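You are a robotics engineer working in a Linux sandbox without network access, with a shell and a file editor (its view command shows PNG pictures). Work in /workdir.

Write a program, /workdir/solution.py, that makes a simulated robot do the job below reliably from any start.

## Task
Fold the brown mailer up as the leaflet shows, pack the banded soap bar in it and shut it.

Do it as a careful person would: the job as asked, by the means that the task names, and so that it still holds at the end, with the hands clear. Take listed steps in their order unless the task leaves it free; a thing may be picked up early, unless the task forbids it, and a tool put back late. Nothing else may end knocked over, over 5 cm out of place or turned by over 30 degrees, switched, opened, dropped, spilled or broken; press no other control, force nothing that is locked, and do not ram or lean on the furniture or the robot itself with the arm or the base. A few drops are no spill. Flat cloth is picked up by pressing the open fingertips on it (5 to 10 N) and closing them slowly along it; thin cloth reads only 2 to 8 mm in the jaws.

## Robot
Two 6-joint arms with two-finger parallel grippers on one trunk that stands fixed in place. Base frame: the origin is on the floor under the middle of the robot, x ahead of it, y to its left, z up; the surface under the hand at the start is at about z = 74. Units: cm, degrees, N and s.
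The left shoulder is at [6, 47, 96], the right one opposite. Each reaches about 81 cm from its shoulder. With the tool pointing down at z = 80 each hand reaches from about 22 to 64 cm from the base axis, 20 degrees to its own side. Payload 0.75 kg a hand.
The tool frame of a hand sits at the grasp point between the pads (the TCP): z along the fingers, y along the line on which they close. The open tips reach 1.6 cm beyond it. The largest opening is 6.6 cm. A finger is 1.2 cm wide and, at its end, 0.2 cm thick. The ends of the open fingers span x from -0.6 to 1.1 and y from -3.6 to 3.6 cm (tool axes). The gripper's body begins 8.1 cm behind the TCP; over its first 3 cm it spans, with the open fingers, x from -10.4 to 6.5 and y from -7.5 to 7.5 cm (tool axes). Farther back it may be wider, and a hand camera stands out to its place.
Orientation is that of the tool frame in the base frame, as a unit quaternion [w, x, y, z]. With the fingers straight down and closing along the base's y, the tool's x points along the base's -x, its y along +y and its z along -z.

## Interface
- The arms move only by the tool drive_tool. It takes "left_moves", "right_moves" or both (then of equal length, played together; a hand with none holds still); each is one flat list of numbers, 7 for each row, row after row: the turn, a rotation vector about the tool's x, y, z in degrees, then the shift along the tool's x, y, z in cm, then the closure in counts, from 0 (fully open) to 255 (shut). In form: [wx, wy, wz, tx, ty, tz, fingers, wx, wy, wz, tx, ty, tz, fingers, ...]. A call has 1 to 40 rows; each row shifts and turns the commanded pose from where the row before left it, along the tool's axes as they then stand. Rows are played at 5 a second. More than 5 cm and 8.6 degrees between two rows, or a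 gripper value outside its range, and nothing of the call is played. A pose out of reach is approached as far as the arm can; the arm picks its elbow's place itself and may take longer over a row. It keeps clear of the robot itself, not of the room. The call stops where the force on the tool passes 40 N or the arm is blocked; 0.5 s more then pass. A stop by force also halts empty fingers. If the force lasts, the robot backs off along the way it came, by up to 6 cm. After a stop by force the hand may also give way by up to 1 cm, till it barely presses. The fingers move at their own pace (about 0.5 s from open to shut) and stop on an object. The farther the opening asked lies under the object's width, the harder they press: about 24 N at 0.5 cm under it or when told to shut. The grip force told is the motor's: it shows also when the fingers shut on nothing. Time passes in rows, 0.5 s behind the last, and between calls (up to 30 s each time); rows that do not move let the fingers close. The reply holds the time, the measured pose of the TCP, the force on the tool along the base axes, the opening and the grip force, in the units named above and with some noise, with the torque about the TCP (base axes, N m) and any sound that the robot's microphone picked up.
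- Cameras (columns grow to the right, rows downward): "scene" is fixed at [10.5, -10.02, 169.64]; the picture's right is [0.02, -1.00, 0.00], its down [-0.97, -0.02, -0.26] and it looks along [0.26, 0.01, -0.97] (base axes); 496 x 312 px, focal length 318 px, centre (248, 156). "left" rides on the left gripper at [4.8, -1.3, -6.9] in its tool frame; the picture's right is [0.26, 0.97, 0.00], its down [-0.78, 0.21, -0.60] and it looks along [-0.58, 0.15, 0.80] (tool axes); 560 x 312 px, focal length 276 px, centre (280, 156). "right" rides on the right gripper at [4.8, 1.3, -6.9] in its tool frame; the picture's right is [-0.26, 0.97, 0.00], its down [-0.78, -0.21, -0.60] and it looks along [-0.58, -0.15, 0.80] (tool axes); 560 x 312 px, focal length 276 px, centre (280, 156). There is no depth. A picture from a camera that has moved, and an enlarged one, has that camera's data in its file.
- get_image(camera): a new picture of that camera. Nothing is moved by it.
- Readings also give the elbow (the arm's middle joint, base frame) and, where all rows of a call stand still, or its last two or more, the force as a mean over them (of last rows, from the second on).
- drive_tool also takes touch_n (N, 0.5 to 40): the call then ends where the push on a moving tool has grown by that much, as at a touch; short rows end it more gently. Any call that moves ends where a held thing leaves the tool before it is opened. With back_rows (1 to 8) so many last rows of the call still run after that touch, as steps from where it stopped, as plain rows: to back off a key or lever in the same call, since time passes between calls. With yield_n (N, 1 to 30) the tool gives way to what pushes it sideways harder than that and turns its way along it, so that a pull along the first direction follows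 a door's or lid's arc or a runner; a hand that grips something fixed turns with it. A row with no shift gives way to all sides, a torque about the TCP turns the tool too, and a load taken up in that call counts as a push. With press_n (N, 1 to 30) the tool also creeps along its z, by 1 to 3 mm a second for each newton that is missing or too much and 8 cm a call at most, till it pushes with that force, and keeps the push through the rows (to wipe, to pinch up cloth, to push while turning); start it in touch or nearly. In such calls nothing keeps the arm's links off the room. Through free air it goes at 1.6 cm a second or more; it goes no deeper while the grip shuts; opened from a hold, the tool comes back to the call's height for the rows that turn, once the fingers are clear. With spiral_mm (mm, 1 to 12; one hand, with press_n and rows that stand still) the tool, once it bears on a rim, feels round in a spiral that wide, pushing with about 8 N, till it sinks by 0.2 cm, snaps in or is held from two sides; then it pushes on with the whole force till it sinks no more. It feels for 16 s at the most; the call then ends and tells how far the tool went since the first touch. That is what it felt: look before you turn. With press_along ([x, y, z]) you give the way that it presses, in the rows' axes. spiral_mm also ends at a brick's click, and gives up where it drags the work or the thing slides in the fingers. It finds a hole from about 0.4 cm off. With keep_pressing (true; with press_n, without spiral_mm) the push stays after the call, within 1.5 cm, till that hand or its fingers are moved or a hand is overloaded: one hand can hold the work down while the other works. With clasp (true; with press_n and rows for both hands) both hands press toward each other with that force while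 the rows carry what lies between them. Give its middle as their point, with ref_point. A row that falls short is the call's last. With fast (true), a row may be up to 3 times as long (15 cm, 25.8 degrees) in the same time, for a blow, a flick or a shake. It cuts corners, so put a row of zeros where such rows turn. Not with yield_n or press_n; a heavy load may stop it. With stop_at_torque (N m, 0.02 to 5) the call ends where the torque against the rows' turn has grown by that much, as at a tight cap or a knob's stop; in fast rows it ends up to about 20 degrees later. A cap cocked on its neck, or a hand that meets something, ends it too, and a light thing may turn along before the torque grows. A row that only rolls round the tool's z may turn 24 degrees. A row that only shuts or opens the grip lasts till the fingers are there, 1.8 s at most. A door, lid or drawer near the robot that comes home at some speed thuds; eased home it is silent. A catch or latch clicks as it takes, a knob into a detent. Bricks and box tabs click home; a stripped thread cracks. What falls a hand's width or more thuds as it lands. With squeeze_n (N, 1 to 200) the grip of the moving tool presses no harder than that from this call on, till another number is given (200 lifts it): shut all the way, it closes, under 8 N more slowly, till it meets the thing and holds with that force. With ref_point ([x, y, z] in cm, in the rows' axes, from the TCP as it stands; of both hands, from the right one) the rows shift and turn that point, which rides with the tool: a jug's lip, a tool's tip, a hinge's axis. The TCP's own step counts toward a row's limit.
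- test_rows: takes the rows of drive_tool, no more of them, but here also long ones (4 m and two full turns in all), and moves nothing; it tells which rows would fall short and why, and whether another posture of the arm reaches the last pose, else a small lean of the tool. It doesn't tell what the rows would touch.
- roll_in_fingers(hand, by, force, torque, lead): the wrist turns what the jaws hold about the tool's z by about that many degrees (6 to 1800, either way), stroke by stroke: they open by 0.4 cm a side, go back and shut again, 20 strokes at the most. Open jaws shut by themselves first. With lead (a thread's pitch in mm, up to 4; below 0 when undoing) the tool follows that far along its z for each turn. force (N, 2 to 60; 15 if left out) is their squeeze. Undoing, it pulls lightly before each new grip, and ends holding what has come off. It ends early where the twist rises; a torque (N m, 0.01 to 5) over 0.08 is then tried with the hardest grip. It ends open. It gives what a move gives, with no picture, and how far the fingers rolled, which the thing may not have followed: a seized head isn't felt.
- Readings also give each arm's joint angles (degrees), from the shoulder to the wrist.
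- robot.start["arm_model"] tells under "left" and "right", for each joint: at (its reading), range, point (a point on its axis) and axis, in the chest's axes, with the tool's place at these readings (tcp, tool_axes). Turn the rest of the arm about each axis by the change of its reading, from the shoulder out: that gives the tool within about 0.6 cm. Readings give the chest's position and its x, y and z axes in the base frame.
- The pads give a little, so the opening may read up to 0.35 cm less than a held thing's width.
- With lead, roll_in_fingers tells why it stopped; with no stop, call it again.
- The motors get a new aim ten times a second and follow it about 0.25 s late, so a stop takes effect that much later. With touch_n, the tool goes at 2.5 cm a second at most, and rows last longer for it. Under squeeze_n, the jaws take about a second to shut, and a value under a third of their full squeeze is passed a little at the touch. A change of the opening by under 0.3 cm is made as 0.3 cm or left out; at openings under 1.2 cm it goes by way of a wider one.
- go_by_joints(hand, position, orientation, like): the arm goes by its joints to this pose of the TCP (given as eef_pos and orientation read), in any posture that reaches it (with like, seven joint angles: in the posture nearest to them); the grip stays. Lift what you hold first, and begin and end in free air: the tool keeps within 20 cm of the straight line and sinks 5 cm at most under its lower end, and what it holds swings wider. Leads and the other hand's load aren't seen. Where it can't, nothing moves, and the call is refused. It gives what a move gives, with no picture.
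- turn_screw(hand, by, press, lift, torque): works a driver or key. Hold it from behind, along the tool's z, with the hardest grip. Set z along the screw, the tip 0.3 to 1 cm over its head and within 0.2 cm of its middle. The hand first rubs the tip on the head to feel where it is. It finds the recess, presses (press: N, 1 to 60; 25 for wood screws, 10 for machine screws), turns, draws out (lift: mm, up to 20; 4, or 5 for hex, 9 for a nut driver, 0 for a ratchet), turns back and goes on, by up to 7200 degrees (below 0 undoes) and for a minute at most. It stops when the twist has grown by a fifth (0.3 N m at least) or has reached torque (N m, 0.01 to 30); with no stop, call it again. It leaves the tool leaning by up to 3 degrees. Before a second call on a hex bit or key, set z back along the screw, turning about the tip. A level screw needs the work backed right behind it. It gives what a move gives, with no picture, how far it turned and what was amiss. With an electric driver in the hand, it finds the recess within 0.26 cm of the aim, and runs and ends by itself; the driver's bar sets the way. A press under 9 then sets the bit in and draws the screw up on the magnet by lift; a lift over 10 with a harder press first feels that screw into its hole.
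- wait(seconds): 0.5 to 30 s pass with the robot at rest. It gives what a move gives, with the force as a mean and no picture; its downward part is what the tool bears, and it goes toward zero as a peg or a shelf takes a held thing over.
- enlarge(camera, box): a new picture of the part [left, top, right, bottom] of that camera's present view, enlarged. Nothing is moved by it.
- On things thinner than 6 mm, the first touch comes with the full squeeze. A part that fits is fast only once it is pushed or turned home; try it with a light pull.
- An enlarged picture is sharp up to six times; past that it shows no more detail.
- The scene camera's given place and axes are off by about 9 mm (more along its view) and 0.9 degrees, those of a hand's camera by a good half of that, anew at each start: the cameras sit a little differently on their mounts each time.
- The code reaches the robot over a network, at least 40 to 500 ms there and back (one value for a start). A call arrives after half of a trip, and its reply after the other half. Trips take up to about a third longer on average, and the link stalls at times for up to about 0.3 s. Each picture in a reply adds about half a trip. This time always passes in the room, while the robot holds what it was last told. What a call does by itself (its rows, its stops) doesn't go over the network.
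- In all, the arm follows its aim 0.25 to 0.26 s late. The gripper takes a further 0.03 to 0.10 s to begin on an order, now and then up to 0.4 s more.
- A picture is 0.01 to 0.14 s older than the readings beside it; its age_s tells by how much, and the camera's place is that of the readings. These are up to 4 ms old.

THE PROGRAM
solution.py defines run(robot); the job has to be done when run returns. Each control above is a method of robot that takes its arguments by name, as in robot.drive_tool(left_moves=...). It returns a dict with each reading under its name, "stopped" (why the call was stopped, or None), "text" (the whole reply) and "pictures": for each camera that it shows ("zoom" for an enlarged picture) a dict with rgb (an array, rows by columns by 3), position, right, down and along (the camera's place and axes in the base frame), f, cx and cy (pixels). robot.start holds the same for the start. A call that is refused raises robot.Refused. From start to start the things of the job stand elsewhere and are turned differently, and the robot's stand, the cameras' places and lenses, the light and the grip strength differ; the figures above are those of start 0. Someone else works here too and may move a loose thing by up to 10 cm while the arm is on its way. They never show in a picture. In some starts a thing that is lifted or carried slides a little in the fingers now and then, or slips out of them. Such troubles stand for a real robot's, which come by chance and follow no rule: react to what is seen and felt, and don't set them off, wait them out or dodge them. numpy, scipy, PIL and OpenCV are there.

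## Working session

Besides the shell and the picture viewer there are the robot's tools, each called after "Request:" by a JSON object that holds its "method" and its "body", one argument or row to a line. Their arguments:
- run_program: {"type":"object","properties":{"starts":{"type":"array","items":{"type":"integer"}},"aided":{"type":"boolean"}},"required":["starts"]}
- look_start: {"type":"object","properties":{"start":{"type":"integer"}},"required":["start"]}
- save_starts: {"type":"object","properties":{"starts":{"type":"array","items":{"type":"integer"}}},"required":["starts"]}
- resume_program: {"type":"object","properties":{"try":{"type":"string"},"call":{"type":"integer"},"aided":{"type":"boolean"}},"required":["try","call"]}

Start 0 reads:
clock: 0.0
left_eef_pos: [35.05, 3.19, 97.6]
left_orientation: [-0.005, 0.003, 1.0, 0.008]
left_ft_force: [0.0, 1.9, -0.5]
left_torque: [-0.03, 0.01, -0.01]
left_finger_gap: 6.59
left_gripper_force: 0.0
left_joint angles: [56.5, 37.4, 0.0, 50.0, 0.0, 93.7, 56.1]
left_elbow: [18.7, 27.9, 116.19]
right_eef_pos: [35.5, -29.42, 101.19]
right_orientation: [-0.005, -0.001, 1.0, -0.003]
right_ft_force: [0.0, -0.2, -0.3]
right_torque: [-0.01, 0.01, 0.0]
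right_finger_gap: 6.59
right_gripper_force: 0.1
right_joint angles: [30.8, -1.7, 0.0, 101.3, 0.0, 81.2, 30.7]
right_elbow: [10.29, -44.41, 126.2]
chest position: [0.01, -0.03, 95.99]
chest axes: [[1.0, -0.0004, 0.0], [0.0004, 1.0, 0.0], [0.0, 0.0, 1.0]]
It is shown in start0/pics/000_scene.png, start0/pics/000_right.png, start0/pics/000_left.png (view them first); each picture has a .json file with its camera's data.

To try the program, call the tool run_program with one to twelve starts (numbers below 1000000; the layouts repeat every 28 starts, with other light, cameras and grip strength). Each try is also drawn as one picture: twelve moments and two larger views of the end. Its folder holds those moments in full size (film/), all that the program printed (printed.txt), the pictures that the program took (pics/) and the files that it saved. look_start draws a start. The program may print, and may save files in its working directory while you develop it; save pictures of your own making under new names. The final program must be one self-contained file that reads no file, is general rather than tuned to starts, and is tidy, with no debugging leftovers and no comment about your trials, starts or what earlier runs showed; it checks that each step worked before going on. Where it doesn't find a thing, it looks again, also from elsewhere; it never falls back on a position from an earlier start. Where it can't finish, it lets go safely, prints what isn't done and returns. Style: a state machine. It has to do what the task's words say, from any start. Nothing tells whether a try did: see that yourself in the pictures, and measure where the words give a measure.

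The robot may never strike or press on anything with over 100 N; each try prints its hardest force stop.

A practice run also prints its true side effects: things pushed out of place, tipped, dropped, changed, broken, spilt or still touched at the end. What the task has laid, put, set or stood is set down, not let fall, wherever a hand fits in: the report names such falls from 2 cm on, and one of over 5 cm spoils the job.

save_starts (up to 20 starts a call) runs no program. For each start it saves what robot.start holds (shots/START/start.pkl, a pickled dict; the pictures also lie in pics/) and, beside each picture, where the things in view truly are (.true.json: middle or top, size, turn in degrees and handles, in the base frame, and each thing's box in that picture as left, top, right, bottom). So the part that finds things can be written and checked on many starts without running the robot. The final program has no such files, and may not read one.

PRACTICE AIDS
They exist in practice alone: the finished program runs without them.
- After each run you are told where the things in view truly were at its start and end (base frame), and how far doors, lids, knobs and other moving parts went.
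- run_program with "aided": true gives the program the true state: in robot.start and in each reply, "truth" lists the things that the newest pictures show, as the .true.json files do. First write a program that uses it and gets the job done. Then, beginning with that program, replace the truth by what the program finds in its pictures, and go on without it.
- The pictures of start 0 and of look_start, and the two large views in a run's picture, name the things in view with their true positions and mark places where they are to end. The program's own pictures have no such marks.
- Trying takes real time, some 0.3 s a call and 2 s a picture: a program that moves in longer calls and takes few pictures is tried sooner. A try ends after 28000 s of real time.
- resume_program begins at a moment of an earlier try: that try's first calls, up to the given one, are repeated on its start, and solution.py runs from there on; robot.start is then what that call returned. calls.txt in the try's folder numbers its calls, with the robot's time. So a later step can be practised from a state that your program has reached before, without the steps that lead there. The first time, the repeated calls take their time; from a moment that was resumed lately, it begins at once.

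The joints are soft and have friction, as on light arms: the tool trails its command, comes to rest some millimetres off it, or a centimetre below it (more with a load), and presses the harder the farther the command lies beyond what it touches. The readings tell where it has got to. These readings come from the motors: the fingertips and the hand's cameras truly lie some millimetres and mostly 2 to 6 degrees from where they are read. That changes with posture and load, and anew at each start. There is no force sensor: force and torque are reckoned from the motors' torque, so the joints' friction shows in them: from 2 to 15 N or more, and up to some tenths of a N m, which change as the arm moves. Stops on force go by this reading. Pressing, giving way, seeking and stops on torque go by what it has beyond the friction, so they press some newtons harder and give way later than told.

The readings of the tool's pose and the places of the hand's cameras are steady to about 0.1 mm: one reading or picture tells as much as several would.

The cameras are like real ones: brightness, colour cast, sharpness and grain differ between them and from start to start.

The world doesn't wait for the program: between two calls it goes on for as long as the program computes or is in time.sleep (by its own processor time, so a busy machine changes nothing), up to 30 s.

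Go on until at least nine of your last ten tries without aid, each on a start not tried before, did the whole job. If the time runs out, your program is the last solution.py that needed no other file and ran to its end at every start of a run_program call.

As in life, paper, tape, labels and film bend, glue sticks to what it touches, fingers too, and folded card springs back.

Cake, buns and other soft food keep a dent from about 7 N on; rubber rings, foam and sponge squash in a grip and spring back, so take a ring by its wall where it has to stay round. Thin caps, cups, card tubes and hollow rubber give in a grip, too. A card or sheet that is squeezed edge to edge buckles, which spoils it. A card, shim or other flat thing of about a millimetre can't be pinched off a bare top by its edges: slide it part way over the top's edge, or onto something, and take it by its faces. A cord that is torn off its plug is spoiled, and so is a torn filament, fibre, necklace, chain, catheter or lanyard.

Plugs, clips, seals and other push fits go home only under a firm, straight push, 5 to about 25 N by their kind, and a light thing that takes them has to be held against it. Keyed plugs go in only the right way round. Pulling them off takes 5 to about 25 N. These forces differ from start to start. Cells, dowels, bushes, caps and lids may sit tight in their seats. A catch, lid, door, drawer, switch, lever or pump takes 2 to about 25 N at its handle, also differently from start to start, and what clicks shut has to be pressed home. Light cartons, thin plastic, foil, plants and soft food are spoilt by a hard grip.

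```bash
cd /workdir; ls -laR . | head -50; cat start0/pics/*.json; nproc; free -g; python3 -V
```

```text
.:
total 16
drwxr-xr-x  4 agent agent 4096 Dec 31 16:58 .
drwxr-xr-x 22 root  root  4096 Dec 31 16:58 ..
drwxr-xr-x  2 agent agent 4096 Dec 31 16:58 pics
drwxr-xr-x  3 agent agent 4096 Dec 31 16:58 start0

./pics:
total 8
drwxr-xr-x 2 agent agent 4096 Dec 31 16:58 .
drwxr-xr-x 4 agent agent 4096 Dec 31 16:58 ..

./start0:
total 12
drwxr-xr-x 3 agent agent 4096 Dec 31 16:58 .
drwxr-xr-x 4 agent agent 4096 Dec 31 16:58 ..
drwxr-xr-x 2 agent agent 4096 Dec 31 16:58 pics

./start0/pics:
total 780
drwxr-xr-x 2 agent agent   4096 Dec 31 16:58 .
drwxr-xr-x 3 agent agent   4096 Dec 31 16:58 ..
-rw-r--r-- 1 agent agent    194 Jan  1  1970 000_left.json
-rw-r--r-- 1 agent agent 280406 Jan  1  1970 000_left.png
-rw-r--r-- 1 agent agent    198 Jan  1  1970 000_right.json
-rw-r--r-- 1 agent agent 248371 Jan  1  1970 000_right.png
-rw-r--r-- 1 agent agent    196 Jan  1  1970 000_scene.json
-rw-r--r-- 1 agent agent 243974 Jan  1  1970 000_scene.png
{"position": [30.32, 1.84, 104.56], "right": [-0.2505, 0.968, 0.0181], "down": [0.7827, 0.1915, 0.5922], "along": [0.5699, 0.1625, -0.8055], "f": 276.3, "cx": 280.0, "cy": 156.0, "age_s": 0.042}{"position": [30.79, -28.17, 108.12], "right": [0.2545, 0.967, -0.0101], "down": [0.7825, -0.1998, 0.5897], "along": [0.5683, -0.1581, -0.8075], "f": 276.3, "cx": 280.0, "cy": 156.0, "age_s": 0.045}{"position": [10.5, -10.02, 169.64], "right": [0.0211, -0.9998, 0.0], "down": [-0.9653, -0.0203, -0.2605], "along": [0.2605, 0.0055, -0.9655], "f": 318.2, "cx": 248.0, "cy": 156.0, "age_s": 0.041}2
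               total        used        free      shared  buff/cache   available
Mem:               3           0           3           0           0           3
Swap:              0           0           0
Python 3.13.15
```

View /workdir/start0/pics/000_scene.png

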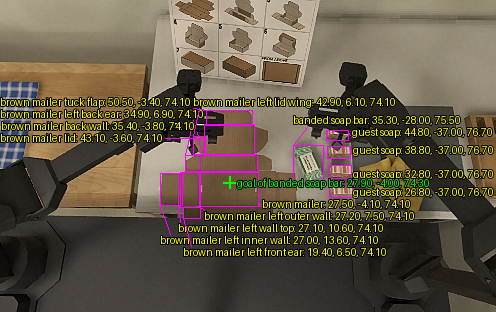

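View /workdir/start0/pics/000_right.png

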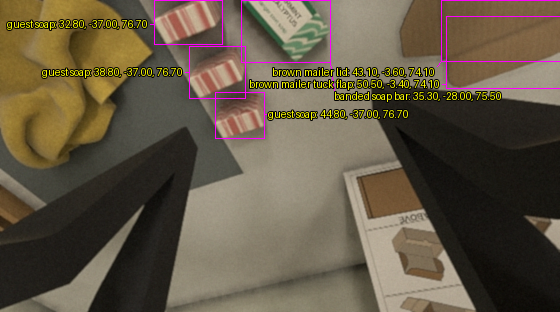

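View /workdir/start0/pics/000_left.png

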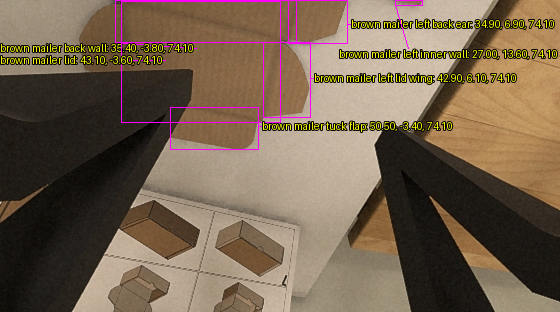

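Request:
{"method": "save_starts", "body": {
  "starts": [0,1,2,3,4,5,6,7,8,9,10,11,12,13]
}}

```text
shots/0: start.pkl, pics/000_scene.true.json, pics/000_right.true.json, pics/000_left.true.json
shots/1: start.pkl, pics/000_scene.true.json, pics/000_right.true.json, pics/000_left.true.json
shots/2: start.pkl, pics/000_scene.true.json, pics/000_right.true.json, pics/000_left.true.json
shots/3: start.pkl, pics/000_scene.true.json, pics/000_right.true.json, pics/000_left.true.json
shots/4: start.pkl, pics/000_scene.true.json, pics/000_right.true.json, pics/000_left.true.json
shots/5: start.pkl, pics/000_scene.true.json, pics/000_right.true.json, pics/000_left.true.json
shots/6: start.pkl, pics/000_scene.true.json, pics/000_right.true.json, pics/000_left.true.json
shots/7: start.pkl, pics/000_scene.true.json, pics/000_right.true.json, pics/000_left.true.json
shots/8: start.pkl, pics/000_scene.true.json, pics/000_right.true.json, pics/000_left.true.json
shots/9: start.pkl, pics/000_scene.true.json, pics/000_right.true.json, pics/000_left.true.json
shots/10: start.pkl, pics/000_scene.true.json, pics/000_right.true.json, pics/000_left.true.json
shots/11: start.pkl, pics/000_scene.true.json, pics/000_right.true.json, pics/000_left.true.json
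shots/12: start.pkl, pics/000_scene.true.json, pics/000_right.true.json, pics/000_left.true.json
shots/13: start.pkl, pics/000_scene.true.json, pics/000_right.true.json, pics/000_left.true.json
```

Request:
{"method": "look_start", "body": {
  "start": 1
}}

```text
clock: 0.0
left_eef_pos: [28.77, 0.04, 100.76]
left_orientation: [-0.003, 0.003, 1.0, 0.008]
left_ft_force: [-0.3, -0.1, 0.3]
left_torque: [0.02, 0.02, 0.03]
left_finger_gap: 6.6
left_gripper_force: 0.0
left_joint angles: [64.1, 37.1, 0.0, 44.4, 0.0, 99.5, 63.7]
left_elbow: [16.01, 26.42, 116.3]
right_eef_pos: [41.39, -43.65, 102.18]
right_orientation: [-0.007, -0.001, 1.0, 0.001]
right_ft_force: [0.2, 0.2, 0.5]
right_torque: [-0.01, 0.03, 0.0]
right_finger_gap: 6.6
right_gripper_force: 0.2
right_joint angles: [5.3, 0.2, 0.0, 97.1, 0.1, 83.5, 5.2]
right_elbow: [12.0, -46.41, 126.0]
chest position: [-0.01, -0.01, 95.98]
chest axes: [[1.0, -0.0004, 0.0], [0.0004, 1.0, 0.0], [0.0, 0.0, 1.0]]
pictures: runs/002_start1/pics/000_scene.png, runs/002_start1/pics/000_right.png, runs/002_start1/pics/000_left.png
```

```bash
cd /workdir; ls shots/0 shots/0/pics; python3 -c "
import json
for c in ['scene','left','right']:
    d=json.load(open(f'shots/0/pics/000_{c}.true.json'))
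    print(c)
    if isinstance(d,dict):
        for k,v in d.items():
            if isinstance(v,list):
                print(k)
                for x in v: print('  ',x)
            else: print(k,v)
    else:
        for x in d: print('  ',x)
"
python3 -c "
import pickle,pprint
d=pickle.load(open('shots/0/start.pkl','rb'))
for k,v in d.items():
    if k=='pictures':
        for c,p in v.items(): print(c,{a:(b.shape if hasattr(b,'shape') else b) for a,b in p.items()})
    else:
        print(k); pprint.pprint(v,width=200)
"
```

```text
shots/0:
pics
start.pkl

shots/0/pics:
000_left.json
000_left.png
000_left.true.json
000_right.json
000_right.png
000_right.true.json
000_scene.json
000_scene.png
000_scene.true.json
scene
time_s 0.0
things
   {'name': 'brown mailer', 'centre': [27.5, -4.1, 74.1], 'size': [17.6, 10.3, 0.3], 'yaw': -88.0, 'tilt': 0, 'foot_top_z': [74.0, 74.3], 'box': [199, 171, 258, 206]}
   {'name': 'banded soap bar', 'centre': [35.3, -28.0, 75.5], 'size': [10.5, 5.1, 3.0], 'yaw': 21.0, 'tilt': 0, 'foot_top_z': [74.0, 77.0], 'box': [293, 145, 323, 183]}
   {'name': 'brown mailer inside', 'top': [27.9, -4.0, 74.3], 'size': [13.2, 7.6], 'yaw': -88.0}
   {'name': 'brown mailer left back ear', 'centre': [34.9, 6.9, 74.1], 'handles': [[34.5, 8.6, 74.1]], 'moves': 'turns', 'axis': [1.0, 0.03, 0.0], 'pivot': [35.2, 4.7, 74.1], 'now': 0.0, 'shut_open': [90.0, 0.0], 'box': [185, 155, 201, 171]}
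   {'name': 'brown mailer back wall', 'centre': [35.4, -3.8, 74.1], 'moves': 'turns', 'axis': [0.03, -1.0, 0.0], 'pivot': [32.6, -3.9, 74.1], 'now': -0.0, 'shut_open': [90.0, 0.0], 'box': [201, 154, 257, 172]}
   {'name': 'brown mailer left lid wing', 'centre': [42.9, 6.1, 74.1], 'handles': [[43.9, 7.9, 74.1]], 'moves': 'turns', 'axis': [1.0, 0.03, 0.0], 'pivot': [42.7, 4.1, 74.1], 'now': 0.0, 'shut_open': [90.0, 0.0], 'box': [193, 136, 205, 154]}
   {'name': 'brown mailer left outer wall', 'centre': [27.2, 7.5, 74.1], 'moves': 'turns', 'axis': [1.0, 0.03, 0.0], 'pivot': [27.2, 4.8, 74.1], 'now': -0.0, 'shut_open': [90.0, 0.0], 'box': [180, 172, 200, 207]}
   {'name': 'brown mailer lid', 'centre': [43.1, -3.6, 74.1], 'moves': 'turns', 'axis': [0.03, -1.0, 0.0], 'pivot': [38.1, -3.8, 74.1], 'now': -0.0, 'shut_open': [90.0, 0.0], 'box': [204, 124, 254, 155]}
   {'name': 'guest soap', 'centre': [32.8, -37.0, 76.7], 'size': [5.4, 2.4, 5.4], 'yaw': -92.0, 'tilt': 0, 'foot_top_z': [74.0, 79.4], 'box': [328, 165, 351, 178]}
   {'name': 'brown mailer left wall top', 'centre': [27.1, 10.6, 74.1], 'moves': 'turns', 'axis': [1.0, 0.03, 0.0], 'pivot': [27.1, 10.3, 74.1], 'now': -0.0, 'shut_open': [90.0, 0.0], 'box': [178, 173, 182, 205]}
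   {'name': 'guest soap', 'centre': [38.8, -37.0, 76.7], 'size': [5.4, 2.4, 5.4], 'yaw': -88.0, 'tilt': 0, 'foot_top_z': [74.0, 79.4], 'box': [327, 146, 350, 158]}
   {'name': 'brown mailer left inner wall', 'centre': [27.0, 13.6, 74.1], 'handles': [[26.9, 15.6, 74.1]], 'moves': 'turns', 'axis': [1.0, 0.03, 0.0], 'pivot': [27.1, 11.0, 74.1], 'now': -0.0, 'shut_open': [90.0, 0.0], 'box': [160, 173, 180, 205]}
   {'name': 'guest soap', 'centre': [26.8, -37.0, 76.7], 'size': [5.4, 2.4, 5.4], 'yaw': -87.0, 'tilt': 0, 'foot_top_z': [74.0, 79.4], 'box': [329, 185, 353, 197]}
   {'name': 'guest soap', 'centre': [44.8, -37.0, 76.7], 'size': [5.4, 2.4, 5.4], 'yaw': -93.0, 'tilt': 0, 'foot_top_z': [74.0, 79.4], 'box': [326, 130, 348, 140]}
   {'name': 'brown mailer left front ear', 'centre': [19.4, 6.5, 74.1], 'handles': [[19.8, 8.2, 74.1]], 'moves': 'turns', 'axis': [1.0, 0.03, 0.0], 'pivot': [19.3, 4.2, 74.1], 'now': -0.0, 'shut_open': [90.0, 0.0], 'box': [183, 207, 200, 218]}
   {'name': 'brown mailer tuck flap', 'centre': [50.5, -3.4, 74.1], 'handles': [[52.1, -3.4, 74.1]], 'moves': 'turns', 'axis': [0.03, -1.0, 0.0], 'pivot': [48.1, -3.5, 74.1], 'now': -0.0, 'shut_open': [90.0, 0.0], 'box': [206, 110, 252, 125]}
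left
time_s 0.0
things
   {'name': 'brown mailer', 'centre': [27.5, -4.1, 74.1], 'size': [17.6, 10.3, 0.3], 'yaw': -88.0, 'tilt': 0, 'foot_top_z': [74.0, 74.3]}
   {'name': 'banded soap bar', 'centre': [35.3, -28.0, 75.5], 'size': [10.5, 5.1, 3.0], 'yaw': 21.0, 'tilt': 0, 'foot_top_z': [74.0, 77.0]}
   {'name': 'brown mailer inside', 'top': [27.9, -4.0, 74.3], 'size': [13.2, 7.6], 'yaw': -88.0}
   {'name': 'brown mailer left back ear', 'centre': [34.9, 6.9, 74.1], 'handles': [[34.5, 8.6, 74.1]], 'moves': 'turns', 'axis': [1.0, 0.03, 0.0], 'pivot': [35.2, 4.7, 74.1], 'now': 0.0, 'shut_open': [90.0, 0.0], 'box': [288, 0, 347, 43]}
   {'name': 'brown mailer back wall', 'centre': [35.4, -3.8, 74.1], 'moves': 'turns', 'axis': [0.03, -1.0, 0.0], 'pivot': [32.6, -3.9, 74.1], 'now': -0.0, 'shut_open': [90.0, 0.0], 'box': [115, 0, 296, 42]}
   {'name': 'brown mailer left lid wing', 'centre': [42.9, 6.1, 74.1], 'handles': [[43.9, 7.9, 74.1]], 'moves': 'turns', 'axis': [1.0, 0.03, 0.0], 'pivot': [42.7, 4.1, 74.1], 'now': 0.0, 'shut_open': [90.0, 0.0], 'box': [263, 42, 310, 117]}
   {'name': 'brown mailer left outer wall', 'centre': [27.2, 7.5, 74.1], 'moves': 'turns', 'axis': [1.0, 0.03, 0.0], 'pivot': [27.2, 4.8, 74.1], 'now': -0.0, 'shut_open': [90.0, 0.0]}
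   {'name': 'brown mailer lid', 'centre': [43.1, -3.6, 74.1], 'moves': 'turns', 'axis': [0.03, -1.0, 0.0], 'pivot': [38.1, -3.8, 74.1], 'now': -0.0, 'shut_open': [90.0, 0.0], 'box': [121, 1, 280, 122]}
   {'name': 'guest soap', 'centre': [32.8, -37.0, 76.7], 'size': [5.4, 2.4, 5.4], 'yaw': -92.0, 'tilt': 0, 'foot_top_z': [74.0, 79.4]}
   {'name': 'brown mailer left wall top', 'centre': [27.1, 10.6, 74.1], 'moves': 'turns', 'axis': [1.0, 0.03, 0.0], 'pivot': [27.1, 10.3, 74.1], 'now': -0.0, 'shut_open': [90.0, 0.0]}
   {'name': 'guest soap', 'centre': [38.8, -37.0, 76.7], 'size': [5.4, 2.4, 5.4], 'yaw': -88.0, 'tilt': 0, 'foot_top_z': [74.0, 79.4]}
   {'name': 'brown mailer left inner wall', 'centre': [27.0, 13.6, 74.1], 'handles': [[26.9, 15.6, 74.1]], 'moves': 'turns', 'axis': [1.0, 0.03, 0.0], 'pivot': [27.1, 11.0, 74.1], 'now': -0.0, 'shut_open': [90.0, 0.0], 'box': [395, 0, 422, 5]}
   {'name': 'guest soap', 'centre': [26.8, -37.0, 76.7], 'size': [5.4, 2.4, 5.4], 'yaw': -87.0, 'tilt': 0, 'foot_top_z': [74.0, 79.4]}
   {'name': 'guest soap', 'centre': [44.8, -37.0, 76.7], 'size': [5.4, 2.4, 5.4], 'yaw': -93.0, 'tilt': 0, 'foot_top_z': [74.0, 79.4]}
   {'name': 'brown mailer left front ear', 'centre': [19.4, 6.5, 74.1], 'handles': [[19.8, 8.2, 74.1]], 'moves': 'turns', 'axis': [1.0, 0.03, 0.0], 'pivot': [19.3, 4.2, 74.1], 'now': -0.0, 'shut_open': [90.0, 0.0]}
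   {'name': 'brown mailer tuck flap', 'centre': [50.5, -3.4, 74.1], 'handles': [[52.1, -3.4, 74.1]], 'moves': 'turns', 'axis': [0.03, -1.0, 0.0], 'pivot': [48.1, -3.5, 74.1], 'now': -0.0, 'shut_open': [90.0, 0.0], 'box': [170, 107, 258, 149]}
right
time_s 0.0
things
   {'name': 'brown mailer', 'centre': [27.5, -4.1, 74.1], 'size': [17.6, 10.3, 0.3], 'yaw': -88.0, 'tilt': 0, 'foot_top_z': [74.0, 74.3]}
   {'name': 'banded soap bar', 'centre': [35.3, -28.0, 75.5], 'size': [10.5, 5.1, 3.0], 'yaw': 21.0, 'tilt': 0, 'foot_top_z': [74.0, 77.0], 'box': [241, 0, 330, 62]}
   {'name': 'brown mailer inside', 'top': [27.9, -4.0, 74.3], 'size': [13.2, 7.6], 'yaw': -88.0}
   {'name': 'brown mailer left back ear', 'centre': [34.9, 6.9, 74.1], 'handles': [[34.5, 8.6, 74.1]], 'moves': 'turns', 'axis': [1.0, 0.03, 0.0], 'pivot': [35.2, 4.7, 74.1], 'now': 0.0, 'shut_open': [90.0, 0.0]}
   {'name': 'brown mailer back wall', 'centre': [35.4, -3.8, 74.1], 'moves': 'turns', 'axis': [0.03, -1.0, 0.0], 'pivot': [32.6, -3.9, 74.1], 'now': -0.0, 'shut_open': [90.0, 0.0]}
   {'name': 'brown mailer left lid wing', 'centre': [42.9, 6.1, 74.1], 'handles': [[43.9, 7.9, 74.1]], 'moves': 'turns', 'axis': [1.0, 0.03, 0.0], 'pivot': [42.7, 4.1, 74.1], 'now': 0.0, 'shut_open': [90.0, 0.0]}
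   {'name': 'brown mailer left outer wall', 'centre': [27.2, 7.5, 74.1], 'moves': 'turns', 'axis': [1.0, 0.03, 0.0], 'pivot': [27.2, 4.8, 74.1], 'now': -0.0, 'shut_open': [90.0, 0.0]}
   {'name': 'brown mailer lid', 'centre': [43.1, -3.6, 74.1], 'moves': 'turns', 'axis': [0.03, -1.0, 0.0], 'pivot': [38.1, -3.8, 74.1], 'now': -0.0, 'shut_open': [90.0, 0.0], 'box': [441, 0, 560, 61]}
   {'name': 'guest soap', 'centre': [32.8, -37.0, 76.7], 'size': [5.4, 2.4, 5.4], 'yaw': -92.0, 'tilt': 0, 'foot_top_z': [74.0, 79.4], 'box': [154, 0, 222, 44]}
   {'name': 'brown mailer left wall top', 'centre': [27.1, 10.6, 74.1], 'moves': 'turns', 'axis': [1.0, 0.03, 0.0], 'pivot': [27.1, 10.3, 74.1], 'now': -0.0, 'shut_open': [90.0, 0.0]}
   {'name': 'guest soap', 'centre': [38.8, -37.0, 76.7], 'size': [5.4, 2.4, 5.4], 'yaw': -88.0, 'tilt': 0, 'foot_top_z': [74.0, 79.4], 'box': [189, 46, 245, 98]}
   {'name': 'brown mailer left inner wall', 'centre': [27.0, 13.6, 74.1], 'handles': [[26.9, 15.6, 74.1]], 'moves': 'turns', 'axis': [1.0, 0.03, 0.0], 'pivot': [27.1, 11.0, 74.1], 'now': -0.0, 'shut_open': [90.0, 0.0]}
   {'name': 'guest soap', 'centre': [26.8, -37.0, 76.7], 'size': [5.4, 2.4, 5.4], 'yaw': -87.0, 'tilt': 0, 'foot_top_z': [74.0, 79.4]}
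   {'name': 'guest soap', 'centre': [44.8, -37.0, 76.7], 'size': [5.4, 2.4, 5.4], 'yaw': -93.0, 'tilt': 0, 'foot_top_z': [74.0, 79.4], 'box': [215, 92, 264, 138]}
   {'name': 'brown mailer left front ear', 'centre': [19.4, 6.5, 74.1], 'handles': [[19.8, 8.2, 74.1]], 'moves': 'turns', 'axis': [1.0, 0.03, 0.0], 'pivot': [19.3, 4.2, 74.1], 'now': -0.0, 'shut_open': [90.0, 0.0]}
   {'name': 'brown mailer tuck flap', 'centre': [50.5, -3.4, 74.1], 'handles': [[52.1, -3.4, 74.1]], 'moves': 'turns', 'axis': [0.03, -1.0, 0.0], 'pivot': [48.1, -3.5, 74.1], 'now': -0.0, 'shut_open': [90.0, 0.0], 'box': [446, 16, 560, 88]}
stopped
None
text
('clock: 0.0\n'
 'left_eef_pos: [35.05, 3.19, 97.6]\n'
 'left_orientation: [-0.005, 0.003, 1.0, 0.008]\n'
 'left_ft_force: [0.0, 1.9, -0.5]\n'
 'left_torque: [-0.03, 0.01, -0.01]\n'
 'left_finger_gap: 6.59\n'
 'left_gripper_force: 0.0\n'
 'left_joint angles: [56.5, 37.4, 0.0, 50.0, 0.0, 93.7, 56.1]\n'
 'left_elbow: [18.7, 27.9, 116.19]\n'
 'right_eef_pos: [35.5, -29.42, 101.19]\n'
 'right_orientation: [-0.005, -0.001, 1.0, -0.003]\n'
 'right_ft_force: [0.0, -0.2, -0.3]\n'
 'right_torque: [-0.01, 0.01, 0.0]\n'
 'right_finger_gap: 6.59\n'
 'right_gripper_force: 0.1\n'
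 'right_joint angles: [30.8, -1.7, 0.0, 101.3, 0.0, 81.2, 30.7]\n'
 'right_elbow: [10.29, -44.41, 126.2]\n'
 'chest position: [0.01, -0.03, 95.99]\n'
 'chest axes: [[1.0, -0.0004, 0.0], [0.0004, 1.0, 0.0], [0.0, 0.0, 1.0]]')
clock
0.0
left_eef_pos
[35.05, 3.19, 97.6]
left_orientation
[-0.005, 0.003, 1.0, 0.008]
left_ft_force
[0.0, 1.9, -0.5]
left_torque
[-0.03, 0.01, -0.01]
left_finger_gap
6.59
left_gripper_force
0.0
left_joint angles
[56.5, 37.4, 0.0, 50.0, 0.0, 93.7, 56.1]
left_elbow
[18.7, 27.9, 116.19]
right_eef_pos
[35.5, -29.42, 101.19]
right_orientation
[-0.005, -0.001, 1.0, -0.003]
right_ft_force
[0.0, -0.2, -0.3]
right_torque
[-0.01, 0.01, 0.0]
right_finger_gap
6.59
right_gripper_force
0.1
right_joint angles
[30.8, -1.7, 0.0, 101.3, 0.0, 81.2, 30.7]
right_elbow
[10.29, -44.41, 126.2]
chest position
[0.01, -0.03, 95.99]
chest axes
[[1.0, -0.0004, 0.0], [0.0004, 1.0, 0.0], [0.0, 0.0, 1.0]]
scene {'position': (3,), 'right': (3,), 'down': (3,), 'along': (3,), 'f': 318.2, 'cx': 248.0, 'cy': 156.0, 'age_s': 0.041, 'rgb': (312, 496, 3)}
right {'position': (3,), 'right': (3,), 'down': (3,), 'along': (3,), 'f': 276.3, 'cx': 280.0, 'cy': 156.0, 'age_s': 0.045, 'rgb': (312, 560, 3)}
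left {'position': (3,), 'right': (3,), 'down': (3,), 'along': (3,), 'f': 276.3, 'cx': 280.0, 'cy': 156.0, 'age_s': 0.042, 'rgb': (312, 560, 3)}
arm_model
{'left': {'at': [56.45, 37.41, 0.0, 49.98, -0.02, 93.7, 56.12],
          'axis': [[0.0, 0.0, -1.0], [0.8334, 0.5526, 0.0], [0.0, 0.0, 0.0], [0.8334, 0.5526, 0.0], [-0.5521, 0.8326, -0.0454], [0.8334, 0.5526, 0.0003], [0.0104, -0.0162, 0.9998]],
          'point': [[6.0, 47.0, -4.81], [6.0, 47.0, 0.0], [6.0, 47.0, 0.0], [18.69, 27.87, 20.21], [29.73, 11.22, 21.12], [35.25, 2.89, 21.57], [35.14, 3.06, 11.1]],
          'range': [[-175.0, 175.0], [-104.0, 70.0], [0.0, 0.0], [2.0, 178.0], [-175.0, 175.0], [-105.0, 126.0], [-175.0, 175.0]],
          'slides': [False, False, False, False, False, False, False],
          'tcp': [35.05, 3.21, 1.6],
          'tool_axes': [[-0.9999, 0.0049, 0.0096], [0.005, 0.9999, 0.0161], [-0.0096, 0.0161, -0.9998]]},
 'right': {'at': [30.84, -1.73, 0.0, 101.35, -0.04, 81.16, 30.7],
           'axis': [[0.0, 0.0, 1.0], [-0.5127, 0.8586, 0.0], [0.0, 0.0, 0.0], [-0.5127, 0.8586, 0.0], [0.8465, 0.5055, -0.167], [-0.5128, 0.8585, -0.0007], [-0.0113, -0.0076, -0.9999]],
           'point': [[6.0, -47.0, -4.8], [6.0, -47.0, 0.0], [6.0, -47.0, 0.0], [10.33, -44.41, 30.17], [27.26, -34.3, 26.83], [35.73, -29.25, 25.16], [35.61, -29.33, 14.68]],
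           'range': [[-175.0, 175.0], [-104.0, 70.0], [0.0, 0.0], [2.0, 178.0], [-175.0, 175.0], [-105.0, 126.0], [-175.0, 175.0]],
           'slides': [False, False, False, False, False, False, False],
           'tcp': [35.51, -29.4, 5.18],
           'tool_axes': [[-0.9999, -0.0018, 0.0106], [-0.0019, 1.0, -0.0075], [-0.0105, -0.0076, -0.9999]]}}
```

View /workdir/shots/0/pics/000_scene.png

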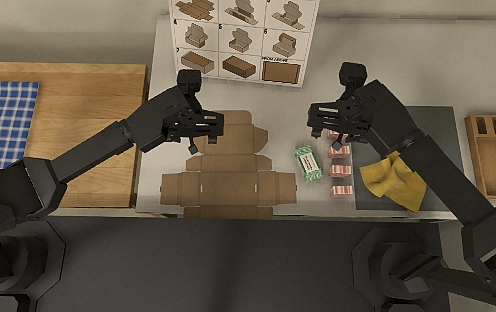

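```bash
cd /workdir; cat > sheet.py <<'E'
import sys
from PIL import Image, ImageDraw
def sheet(files,out,cols=3,scale=1.0,labels=None):
    ims=[Image.open(f).convert('RGB') for f in files]
    w=int(max(i.width for i in ims)*scale);h=int(max(i.height for i in ims)*scale)
    rows=(len(ims)+cols-1)//cols
    S=Image.new('RGB',(w*cols,h*rows))
    for k,i in enumerate(ims):
        i=i.resize((int(i.width*scale),int(i.height*scale)),Image.LANCZOS)
        ImageDraw.Draw(i).text((3,3),labels[k] if labels else files[k][-34:],fill=(255,255,0))
        S.paste(i,((k%cols)*w,(k//cols)*h))
    S.save(out)
if __name__=='__main__':
    sheet(sys.argv[4:],sys.argv[1],int(sys.argv[2]),float(sys.argv[3]))
E
python3 sheet.py /tmp/s.png 3 1 shots/{1,2,3,4,5,6,7,8,9,10,11,12}/pics/000_scene.png
python3 -c "
import json,pickle
for s in range(14):
    d=json.load(open(f'shots/{s}/pics/000_scene.true.json'))
    print(s)
    for x in d['things']:
        if x['name'] in ('brown mailer','banded soap bar','brown mailer inside'): print('   ',{k:v for k,v in x.items() if k not in('box','tilt')})
    print('   ',[x['name'] for x in d['things'] if 'mailer' not in x['name']])
"
```

```text
0
    {'name': 'brown mailer', 'centre': [27.5, -4.1, 74.1], 'size': [17.6, 10.3, 0.3], 'yaw': -88.0, 'foot_top_z': [74.0, 74.3]}
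    {'name': 'banded soap bar', 'centre': [35.3, -28.0, 75.5], 'size': [10.5, 5.1, 3.0], 'yaw': 21.0, 'foot_top_z': [74.0, 77.0]}
    {'name': 'brown mailer inside', 'top': [27.9, -4.0, 74.3], 'size': [13.2, 7.6], 'yaw': -88.0}
    ['banded soap bar', 'guest soap', 'guest soap', 'guest soap', 'guest soap']
1
    {'name': 'brown mailer', 'centre': [34.5, -7.9, 74.1], 'size': [17.6, 10.3, 0.3], 'yaw': -114.0, 'foot_top_z': [74.0, 74.3]}
    {'name': 'banded soap bar', 'centre': [37.9, -27.6, 75.5], 'size': [10.5, 5.1, 3.0], 'yaw': -24.0, 'foot_top_z': [74.0, 77.0]}
    {'name': 'brown mailer inside', 'top': [34.9, -8.1, 74.3], 'size': [13.2, 7.6], 'yaw': -114.0}
    ['banded soap bar', 'guest soap', 'guest soap', 'guest soap', 'guest soap', 'washcloth']
2
    {'name': 'brown mailer', 'centre': [31.6, -8.0, 74.1], 'size': [17.6, 10.3, 0.3], 'yaw': -67.0, 'foot_top_z': [74.0, 74.3]}
    {'name': 'banded soap bar', 'centre': [47.4, -29.0, 75.5], 'size': [10.5, 5.1, 3.0], 'yaw': 5.0, 'foot_top_z': [74.0, 77.0]}
    {'name': 'brown mailer inside', 'top': [32.0, -7.9, 74.3], 'size': [13.2, 7.6], 'yaw': -67.0}
    ['banded soap bar', 'guest soap', 'guest soap', 'guest soap', 'guest soap']
3
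    {'name': 'brown mailer', 'centre': [32.3, 0.9, 74.1], 'size': [17.6, 10.3, 0.3], 'yaw': -122.0, 'foot_top_z': [74.0, 74.3]}
    {'name': 'banded soap bar', 'centre': [32.6, -26.7, 75.5], 'size': [10.5, 5.1, 3.0], 'yaw': -7.0, 'foot_top_z': [74.0, 77.0]}
    {'name': 'brown mailer inside', 'top': [32.6, 0.7, 74.3], 'size': [13.2, 7.6], 'yaw': -122.0}
    ['banded soap bar']
4
    {'name': 'brown mailer', 'centre': [33.5, -5.4, 74.1], 'size': [17.6, 10.3, 0.3], 'yaw': -75.0, 'foot_top_z': [74.0, 74.3]}
    {'name': 'banded soap bar', 'centre': [48.6, -24.6, 75.5], 'size': [10.5, 5.1, 3.0], 'yaw': 178.0, 'foot_top_z': [74.0, 77.0]}
    {'name': 'brown mailer inside', 'top': [33.9, -5.3, 74.3], 'size': [13.2, 7.6], 'yaw': -75.0}
    ['banded soap bar', 'guest soap', 'guest soap', 'guest soap']
5
    {'name': 'brown mailer', 'centre': [32.4, -4.2, 74.1], 'size': [17.6, 10.3, 0.3], 'yaw': -85.0, 'foot_top_z': [74.0, 74.3]}
    {'name': 'banded soap bar', 'centre': [46.8, -27.5, 75.5], 'size': [10.5, 5.1, 3.0], 'yaw': 14.0, 'foot_top_z': [74.0, 77.0]}
    {'name': 'brown mailer inside', 'top': [32.8, -4.1, 74.3], 'size': [13.2, 7.6], 'yaw': -85.0}
    ['banded soap bar', 'guest soap', 'guest soap', 'guest soap']
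6
    {'name': 'brown mailer', 'centre': [36.9, -3.6, 74.1], 'size': [17.6, 10.3, 0.3], 'yaw': -101.0, 'foot_top_z': [74.0, 74.3]}
    {'name': 'banded soap bar', 'centre': [39.4, -32.4, 75.5], 'size': [10.5, 5.1, 3.0], 'yaw': 11.0, 'foot_top_z': [74.0, 77.0]}
    {'name': 'brown mailer inside', 'top': [37.2, -3.7, 74.3], 'size': [13.2, 7.6], 'yaw': -101.0}
    ['banded soap bar', 'guest soap', 'guest soap', 'guest soap', 'guest soap']
7
    {'name': 'brown mailer', 'centre': [26.8, -5.1, 74.1], 'size': [17.6, 10.3, 0.3], 'yaw': -92.0, 'foot_top_z': [74.0, 74.3]}
    {'name': 'banded soap bar', 'centre': [35.8, -32.7, 75.5], 'size': [10.5, 5.1, 3.0], 'yaw': 170.0, 'foot_top_z': [74.0, 77.0]}
    {'name': 'brown mailer inside', 'top': [27.2, -5.1, 74.3], 'size': [13.2, 7.6], 'yaw': -92.0}
    ['banded soap bar', 'guest soap', 'guest soap']
8
    {'name': 'brown mailer', 'centre': [34.1, -1.8, 74.1], 'size': [17.6, 10.3, 0.3], 'yaw': -106.0, 'foot_top_z': [74.0, 74.3]}
    {'name': 'banded soap bar', 'centre': [29.1, -28.4, 75.5], 'size': [10.5, 5.1, 3.0], 'yaw': 2.0, 'foot_top_z': [74.0, 77.0]}
    {'name': 'brown mailer inside', 'top': [34.5, -1.9, 74.3], 'size': [13.2, 7.6], 'yaw': -106.0}
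    ['banded soap bar', 'guest soap', 'guest soap', 'guest soap', 'guest soap']
9
    {'name': 'brown mailer', 'centre': [33.7, 0.8, 74.1], 'size': [17.6, 10.3, 0.3], 'yaw': -55.0, 'foot_top_z': [74.0, 74.3]}
    {'name': 'banded soap bar', 'centre': [41.2, -26.3, 75.5], 'size': [10.5, 5.1, 3.0], 'yaw': -168.0, 'foot_top_z': [74.0, 77.0]}
    {'name': 'brown mailer inside', 'top': [34.0, 1.0, 74.3], 'size': [13.2, 7.6], 'yaw': -55.0}
    ['banded soap bar', 'guest soap', 'guest soap', 'guest soap', 'guest soap']
10
    {'name': 'brown mailer', 'centre': [32.0, 3.1, 74.1], 'size': [17.6, 10.3, 0.3], 'yaw': -71.0, 'foot_top_z': [74.0, 74.3]}
    {'name': 'banded soap bar', 'centre': [34.0, -23.9, 75.5], 'size': [10.5, 5.1, 3.0], 'yaw': 14.0, 'foot_top_z': [74.0, 77.0]}
    {'name': 'brown mailer inside', 'top': [32.4, 3.2, 74.3], 'size': [13.2, 7.6], 'yaw': -71.0}
    ['banded soap bar']
11
    {'name': 'brown mailer', 'centre': [35.5, -3.7, 74.1], 'size': [17.6, 10.3, 0.3], 'yaw': -120.0, 'foot_top_z': [74.0, 74.3]}
    {'name': 'banded soap bar', 'centre': [39.2, -31.0, 75.5], 'size': [10.5, 5.1, 3.0], 'yaw': 34.0, 'foot_top_z': [74.0, 77.0]}
    {'name': 'brown mailer inside', 'top': [35.8, -3.9, 74.3], 'size': [13.2, 7.6], 'yaw': -120.0}
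    ['banded soap bar']
12
    {'name': 'brown mailer', 'centre': [32.5, 1.7, 74.1], 'size': [17.6, 10.3, 0.3], 'yaw': -110.0, 'foot_top_z': [74.0, 74.3]}
    {'name': 'banded soap bar', 'centre': [37.0, -28.6, 75.5], 'size': [10.5, 5.1, 3.0], 'yaw': 2.0, 'foot_top_z': [74.0, 77.0]}
    {'name': 'brown mailer inside', 'top': [32.8, 1.5, 74.3], 'size': [13.2, 7.6], 'yaw': -110.0}
    ['banded soap bar', 'guest soap', 'guest soap', 'guest soap', 'guest soap']
13
    {'name': 'brown mailer', 'centre': [38.1, 3.2, 74.1], 'size': [17.6, 10.3, 0.3], 'yaw': -74.0, 'foot_top_z': [74.0, 74.3]}
    {'name': 'banded soap bar', 'centre': [32.0, -28.3, 75.5], 'size': [10.5, 5.1, 3.0], 'yaw': -173.0, 'foot_top_z': [74.0, 77.0]}
    {'name': 'brown mailer inside', 'top': [38.5, 3.3, 74.3], 'size': [13.2, 7.6], 'yaw': -74.0}
    ['banded soap bar', 'guest soap', 'guest soap', 'guest soap', 'guest soap']
```

View /tmp/s.png

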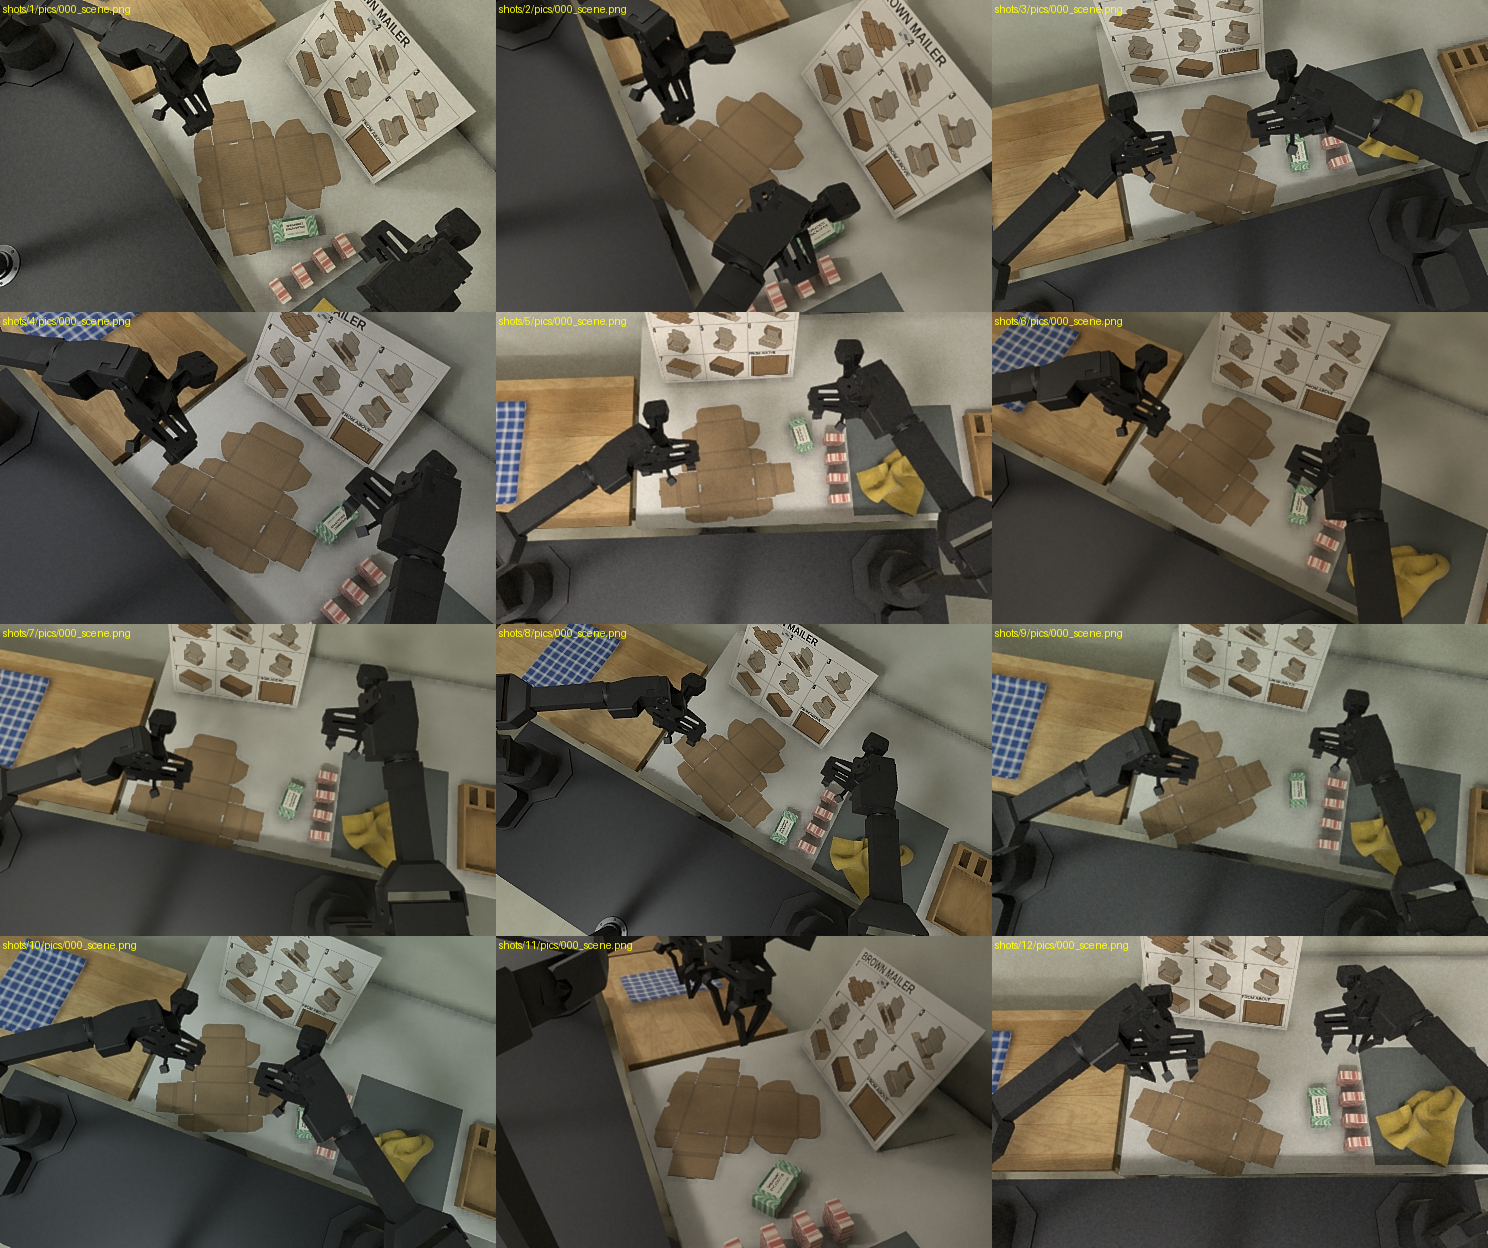

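```bash
cd /workdir; cat > solution.py <<'E'
import numpy as np
from PIL import Image
def run(robot):
    for name,box in dict(a=[280,0,480,190],b=[280,0,380,100],c=[350,20,450,120],d=[380,80,480,180],e=[290,60,390,160],m=[185,85,350,260],m1=[185,90,270,175],m2=[185,170,280,260],m3=[260,100,350,220]).items():
        r=robot.enlarge(camera='scene',box=box)
        p=r['pictures']['zoom']
        print(name,p['rgb'].shape,{k:v for k,v in p.items() if k!='rgb'}, r['clock'] if 'clock' in r else None)
        Image.fromarray(p['rgb']).save(f'z_{name}.png')
    print(r.keys()); print(r['text'])
    print(robot.start['truth'])
    print([a for a in dir(robot)])
E
```

```text
(no output)
```

Request:
{"method": "run_program", "body": {
  "starts": [1],
  "aided": true
}}

```text
start 1: the program ran to its end; ended at 4 s after 9 calls; force stops 0; side effects: none; picture: runs/003_start1/film.png
truly, at the start (base frame, cm): brown mailer middle [34.5, -7.9, 74.1], turned -114.0 degrees; banded soap bar middle [37.9, -27.6, 75.5], turned -24.0 degrees; brown mailer inside top [34.9, -8.1, 74.3], turned -114.0 degrees; guest soap middle [38.8, -37.0, 76.7], turned -88.0 degrees; guest soap middle [44.8, -37.0, 76.7], turned -93.0 degrees; brown mailer front wall middle [27.3, -4.8, 74.1], turned to 0.0 degrees (shut 90.0, open 0.0); brown mailer left front ear middle [31.7, 5.0, 74.1], turned to -0.0 degrees (shut 90.0, open 0.0); guest soap middle [32.8, -37.0, 76.7], turned -92.0 degrees; brown mailer left outer wall middle [39.1, 2.7, 74.1], turned to -0.0 degrees (shut 90.0, open 0.0); brown mailer left wall top middle [40.4, 5.5, 74.1], turned to -0.0 degrees (shut 90.0, open 0.0); guest soap middle [26.8, -37.0, 76.7], turned -87.0 degrees; washcloth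 middle [34.1, -57.7, 76.0], its own corners [[35.4, -57.5, 74.5], [42.8, -65.9, 74.5], [22.0, -57.0, 74.5], [34.5, -43.8, 74.6]], 40% lying open; brown mailer left inner wall middle [41.6, 8.3, 74.1], turned to -0.0 degrees (shut 90.0, open 0.0); brown mailer right front ear middle [23.1, -14.7, 74.1], turned to -0.0 degrees (shut 90.0, open 0.0); brown mailer back wall middle [41.7, -11.1, 74.1], turned to -0.0 degrees (shut 90.0, open 0.0); brown mailer left back ear middle [45.9, -1.2, 74.1], turned to 0.0 degrees (shut 90.0, open 0.0)
truly, at the end (base frame, cm): brown mailer middle [34.5, -7.9, 74.1], turned -114.0 degrees; banded soap bar middle [37.9, -27.6, 75.5], turned -24.0 degrees; brown mailer inside top [34.9, -8.1, 74.3], turned -114.0 degrees; guest soap middle [38.8, -37.0, 76.7], turned -88.0 degrees; guest soap middle [44.8, -37.0, 76.7], turned -93.0 degrees; brown mailer front wall middle [27.3, -4.8, 74.1], turned to 0.0 degrees (shut 90.0, open 0.0); brown mailer left front ear middle [31.7, 5.0, 74.1], turned to -0.0 degrees (shut 90.0, open 0.0); guest soap middle [32.8, -37.0, 76.7], turned -92.0 degrees; brown mailer left outer wall middle [39.1, 2.7, 74.1], turned to -0.0 degrees (shut 90.0, open 0.0); brown mailer left wall top middle [40.4, 5.5, 74.1], turned to -0.0 degrees (shut 90.0, open 0.0); guest soap middle [26.8, -37.0, 76.7], turned -87.0 degrees; washcloth middle [34.1, -57.7, 76.0], its own corners [[35.4, -57.5, 74.5], [42.8, -65.9, 74.5], [22.0, -57.0, 74.5], [34.5, -43.8, 74.6]], 40% lying open; brown mailer left inner wall middle [41.6, 8.3, 74.1], turned to -0.0 degrees (shut 90.0, open 0.0); brown mailer right front ear middle [23.1, -14.7, 74.1], turned to -0.0 degrees (shut 90.0, open 0.0); brown mailer back wall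 middle [41.7, -11.1, 74.1], turned to -0.0 degrees (shut 90.0, open 0.0); brown mailer left back ear middle [45.9, -1.2, 74.1], turned to 0.0 degrees (shut 90.0, open 0.0)
truly, parts that move: brown mailer front wall turns from 90 (shut) to 0 (open) degrees: 0 at the start, 0 to 0 on the way, 0 at the end; brown mailer left front ear turns from 90 (shut) to 0 (open) degrees: -0 at the start, -0 to -0 on the way, -0 at the end; brown mailer left outer wall turns from 90 (shut) to 0 (open) degrees: -0 at the start, -0 to -0 on the way, -0 at the end; brown mailer left wall top turns from 90 (shut) to 0 (open) degrees: -0 at the start, -0 to -0 on the way, -0 at the end; brown mailer left inner wall turns from 90 (shut) to 0 (open) degrees: -0 at the start, -0 to -0 on the way, -0 at the end; brown mailer right front ear turns from 90 (shut) to 0 (open) degrees: -0 at the start, -0 to -0 on the way, -0 at the end; brown mailer back wall turns from 90 (shut) to 0 (open) degrees: -0 at the start, -0 to -0 on the way, -0 at the end; brown mailer left back ear turns from 90 (shut) to 0 (open) degrees: 0 at the start, 0 to 0 on the way, 0 at the end
 -5.9, 74.1], 'now': 0.0, 'shut_open': [90.0, 0.0]}, {'name': 'brown mailer left front ear', 'centre': [31.7, 5.0, 74.1], 'handles': [[32.7, 6.4, 74.1]], 'moves': 'turns', 'axis': [0.92, -0.4, 0.0], 'pivot': [30.6, 3.0, 74.1], 'now': -0.0, 'shut_open': [90.0, 0.0]}, {'name': 'guest soap', 'centre': [32.8, -37.0, 76.7], 'size': [5.4, 2.4, 5.4], 'yaw': -92.0, 'tilt': 0, 'foot_top_z': [74.0, 79.4]}, {'name': 'brown mailer left outer wall', 'centre': [39.1, 2.7, 74.1], 'moves': 'turns', 'axis': [0.92, -0.4, 0.0], 'pivot': [38.0, 0.2, 74.1], 'now': -0.0, 'shut_open': [90.0, 0.0]}, {'name': 'brown mailer left wall top', 'centre': [40.4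, 5.5, 74.1], 'moves': 'turns', 'axis': [0.92, -0.4, 0.0], 'pivot': [40.2, 5.2, 74.1], 'now': -0.0, 'shut_open': [90.0, 0.0]}, {'name': 'guest soap', 'centre': [26.8, -37.0, 76.7], 'size': [5.4, 2.4, 5.4], 'yaw': -87.0, 'tilt': 0, 'foot_top_z': [74.0, 79.4]}, {'name': 'washcloth', 'centre': [34.1, -57.7, 76.0], 'corners': [[41.8, -66.8, 76.7], [41.6, -57.4, 75.2], [29.1, -45.0, 74.7], [20.9, -59.0, 75.4]], 'top_z': 79.8, 'own_corners': [[35.4, -57.5, 74.5], [42.8, -65.9, 74.5], [22.0, -57.0, 74.5], [34.5, -43.8, 74.6]], 'lies_open': 0.4}, {'name': 'brown mailer left inner wall', 'centre': [41.6, 8.3, 74.1], 'handles': [[42.3, 10.1, 74.1]], 'moves': 'turns', 'axis': [0.92, -0.4, 0.0], 'pivot': [40.5, 5.8, 74.1], 'now': -0.0, 'shut_open': [90.0, 0.0]}, {'name': 'brown mailer right front ear', 'centre': [23.1, -14.7, 74.1], 'handles': [[22.8, -16.4, 74.1]], 'moves': 'turns', 'axis': [-0.92, 0.4, 0.0], 'pivot': [23.8, -12.5, 74.1], 'now': -0.0, 'shut_open': [90.0, 0.0]}, {'name': 'brown mailer back wall', 'centre': [41.7, -11.1, 74.1], 'moves': 'turns', 'axis': [-0.4, -0.92, 0.0], 'pivot': [39.2, -10.0, 74.1], 'now': -0.0, 'shut_open': [90.0, 0.0]}, {'name': 'brown mailer left back ear', 'centre': [45.9, -1.2, 74.1], 'handles': [[46.2, 0.5, 74.1]], 'moves': 'turns', 'axis': [0.92, -0.4, 0.0], 'pivot': [45.2, -3.3, 74.1], 'now': 0.0, 'shut_open': [90.0, 0.0]}]
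['Refused', '__class__', '__copy__', '__deepcopy__', '__delattr__', '__dict__', '__dir__', '__doc__', '__eq__', '__firstlineno__', '__format__', '__ge__', '__getattr__', '__getattribute__', '__getstate__', '__gt__', '__hash__', '__init__', '__init_subclass__', '__le__', '__lt__', '__module__', '__ne__', '__new__', '__reduce__', '__reduce_ex__', '__repr__', '__setattr__', '__sizeof__', '__static_attributes__', '__str__', '__subclasshook__', '__weakref__', '_answer', '_n', 'start']
```

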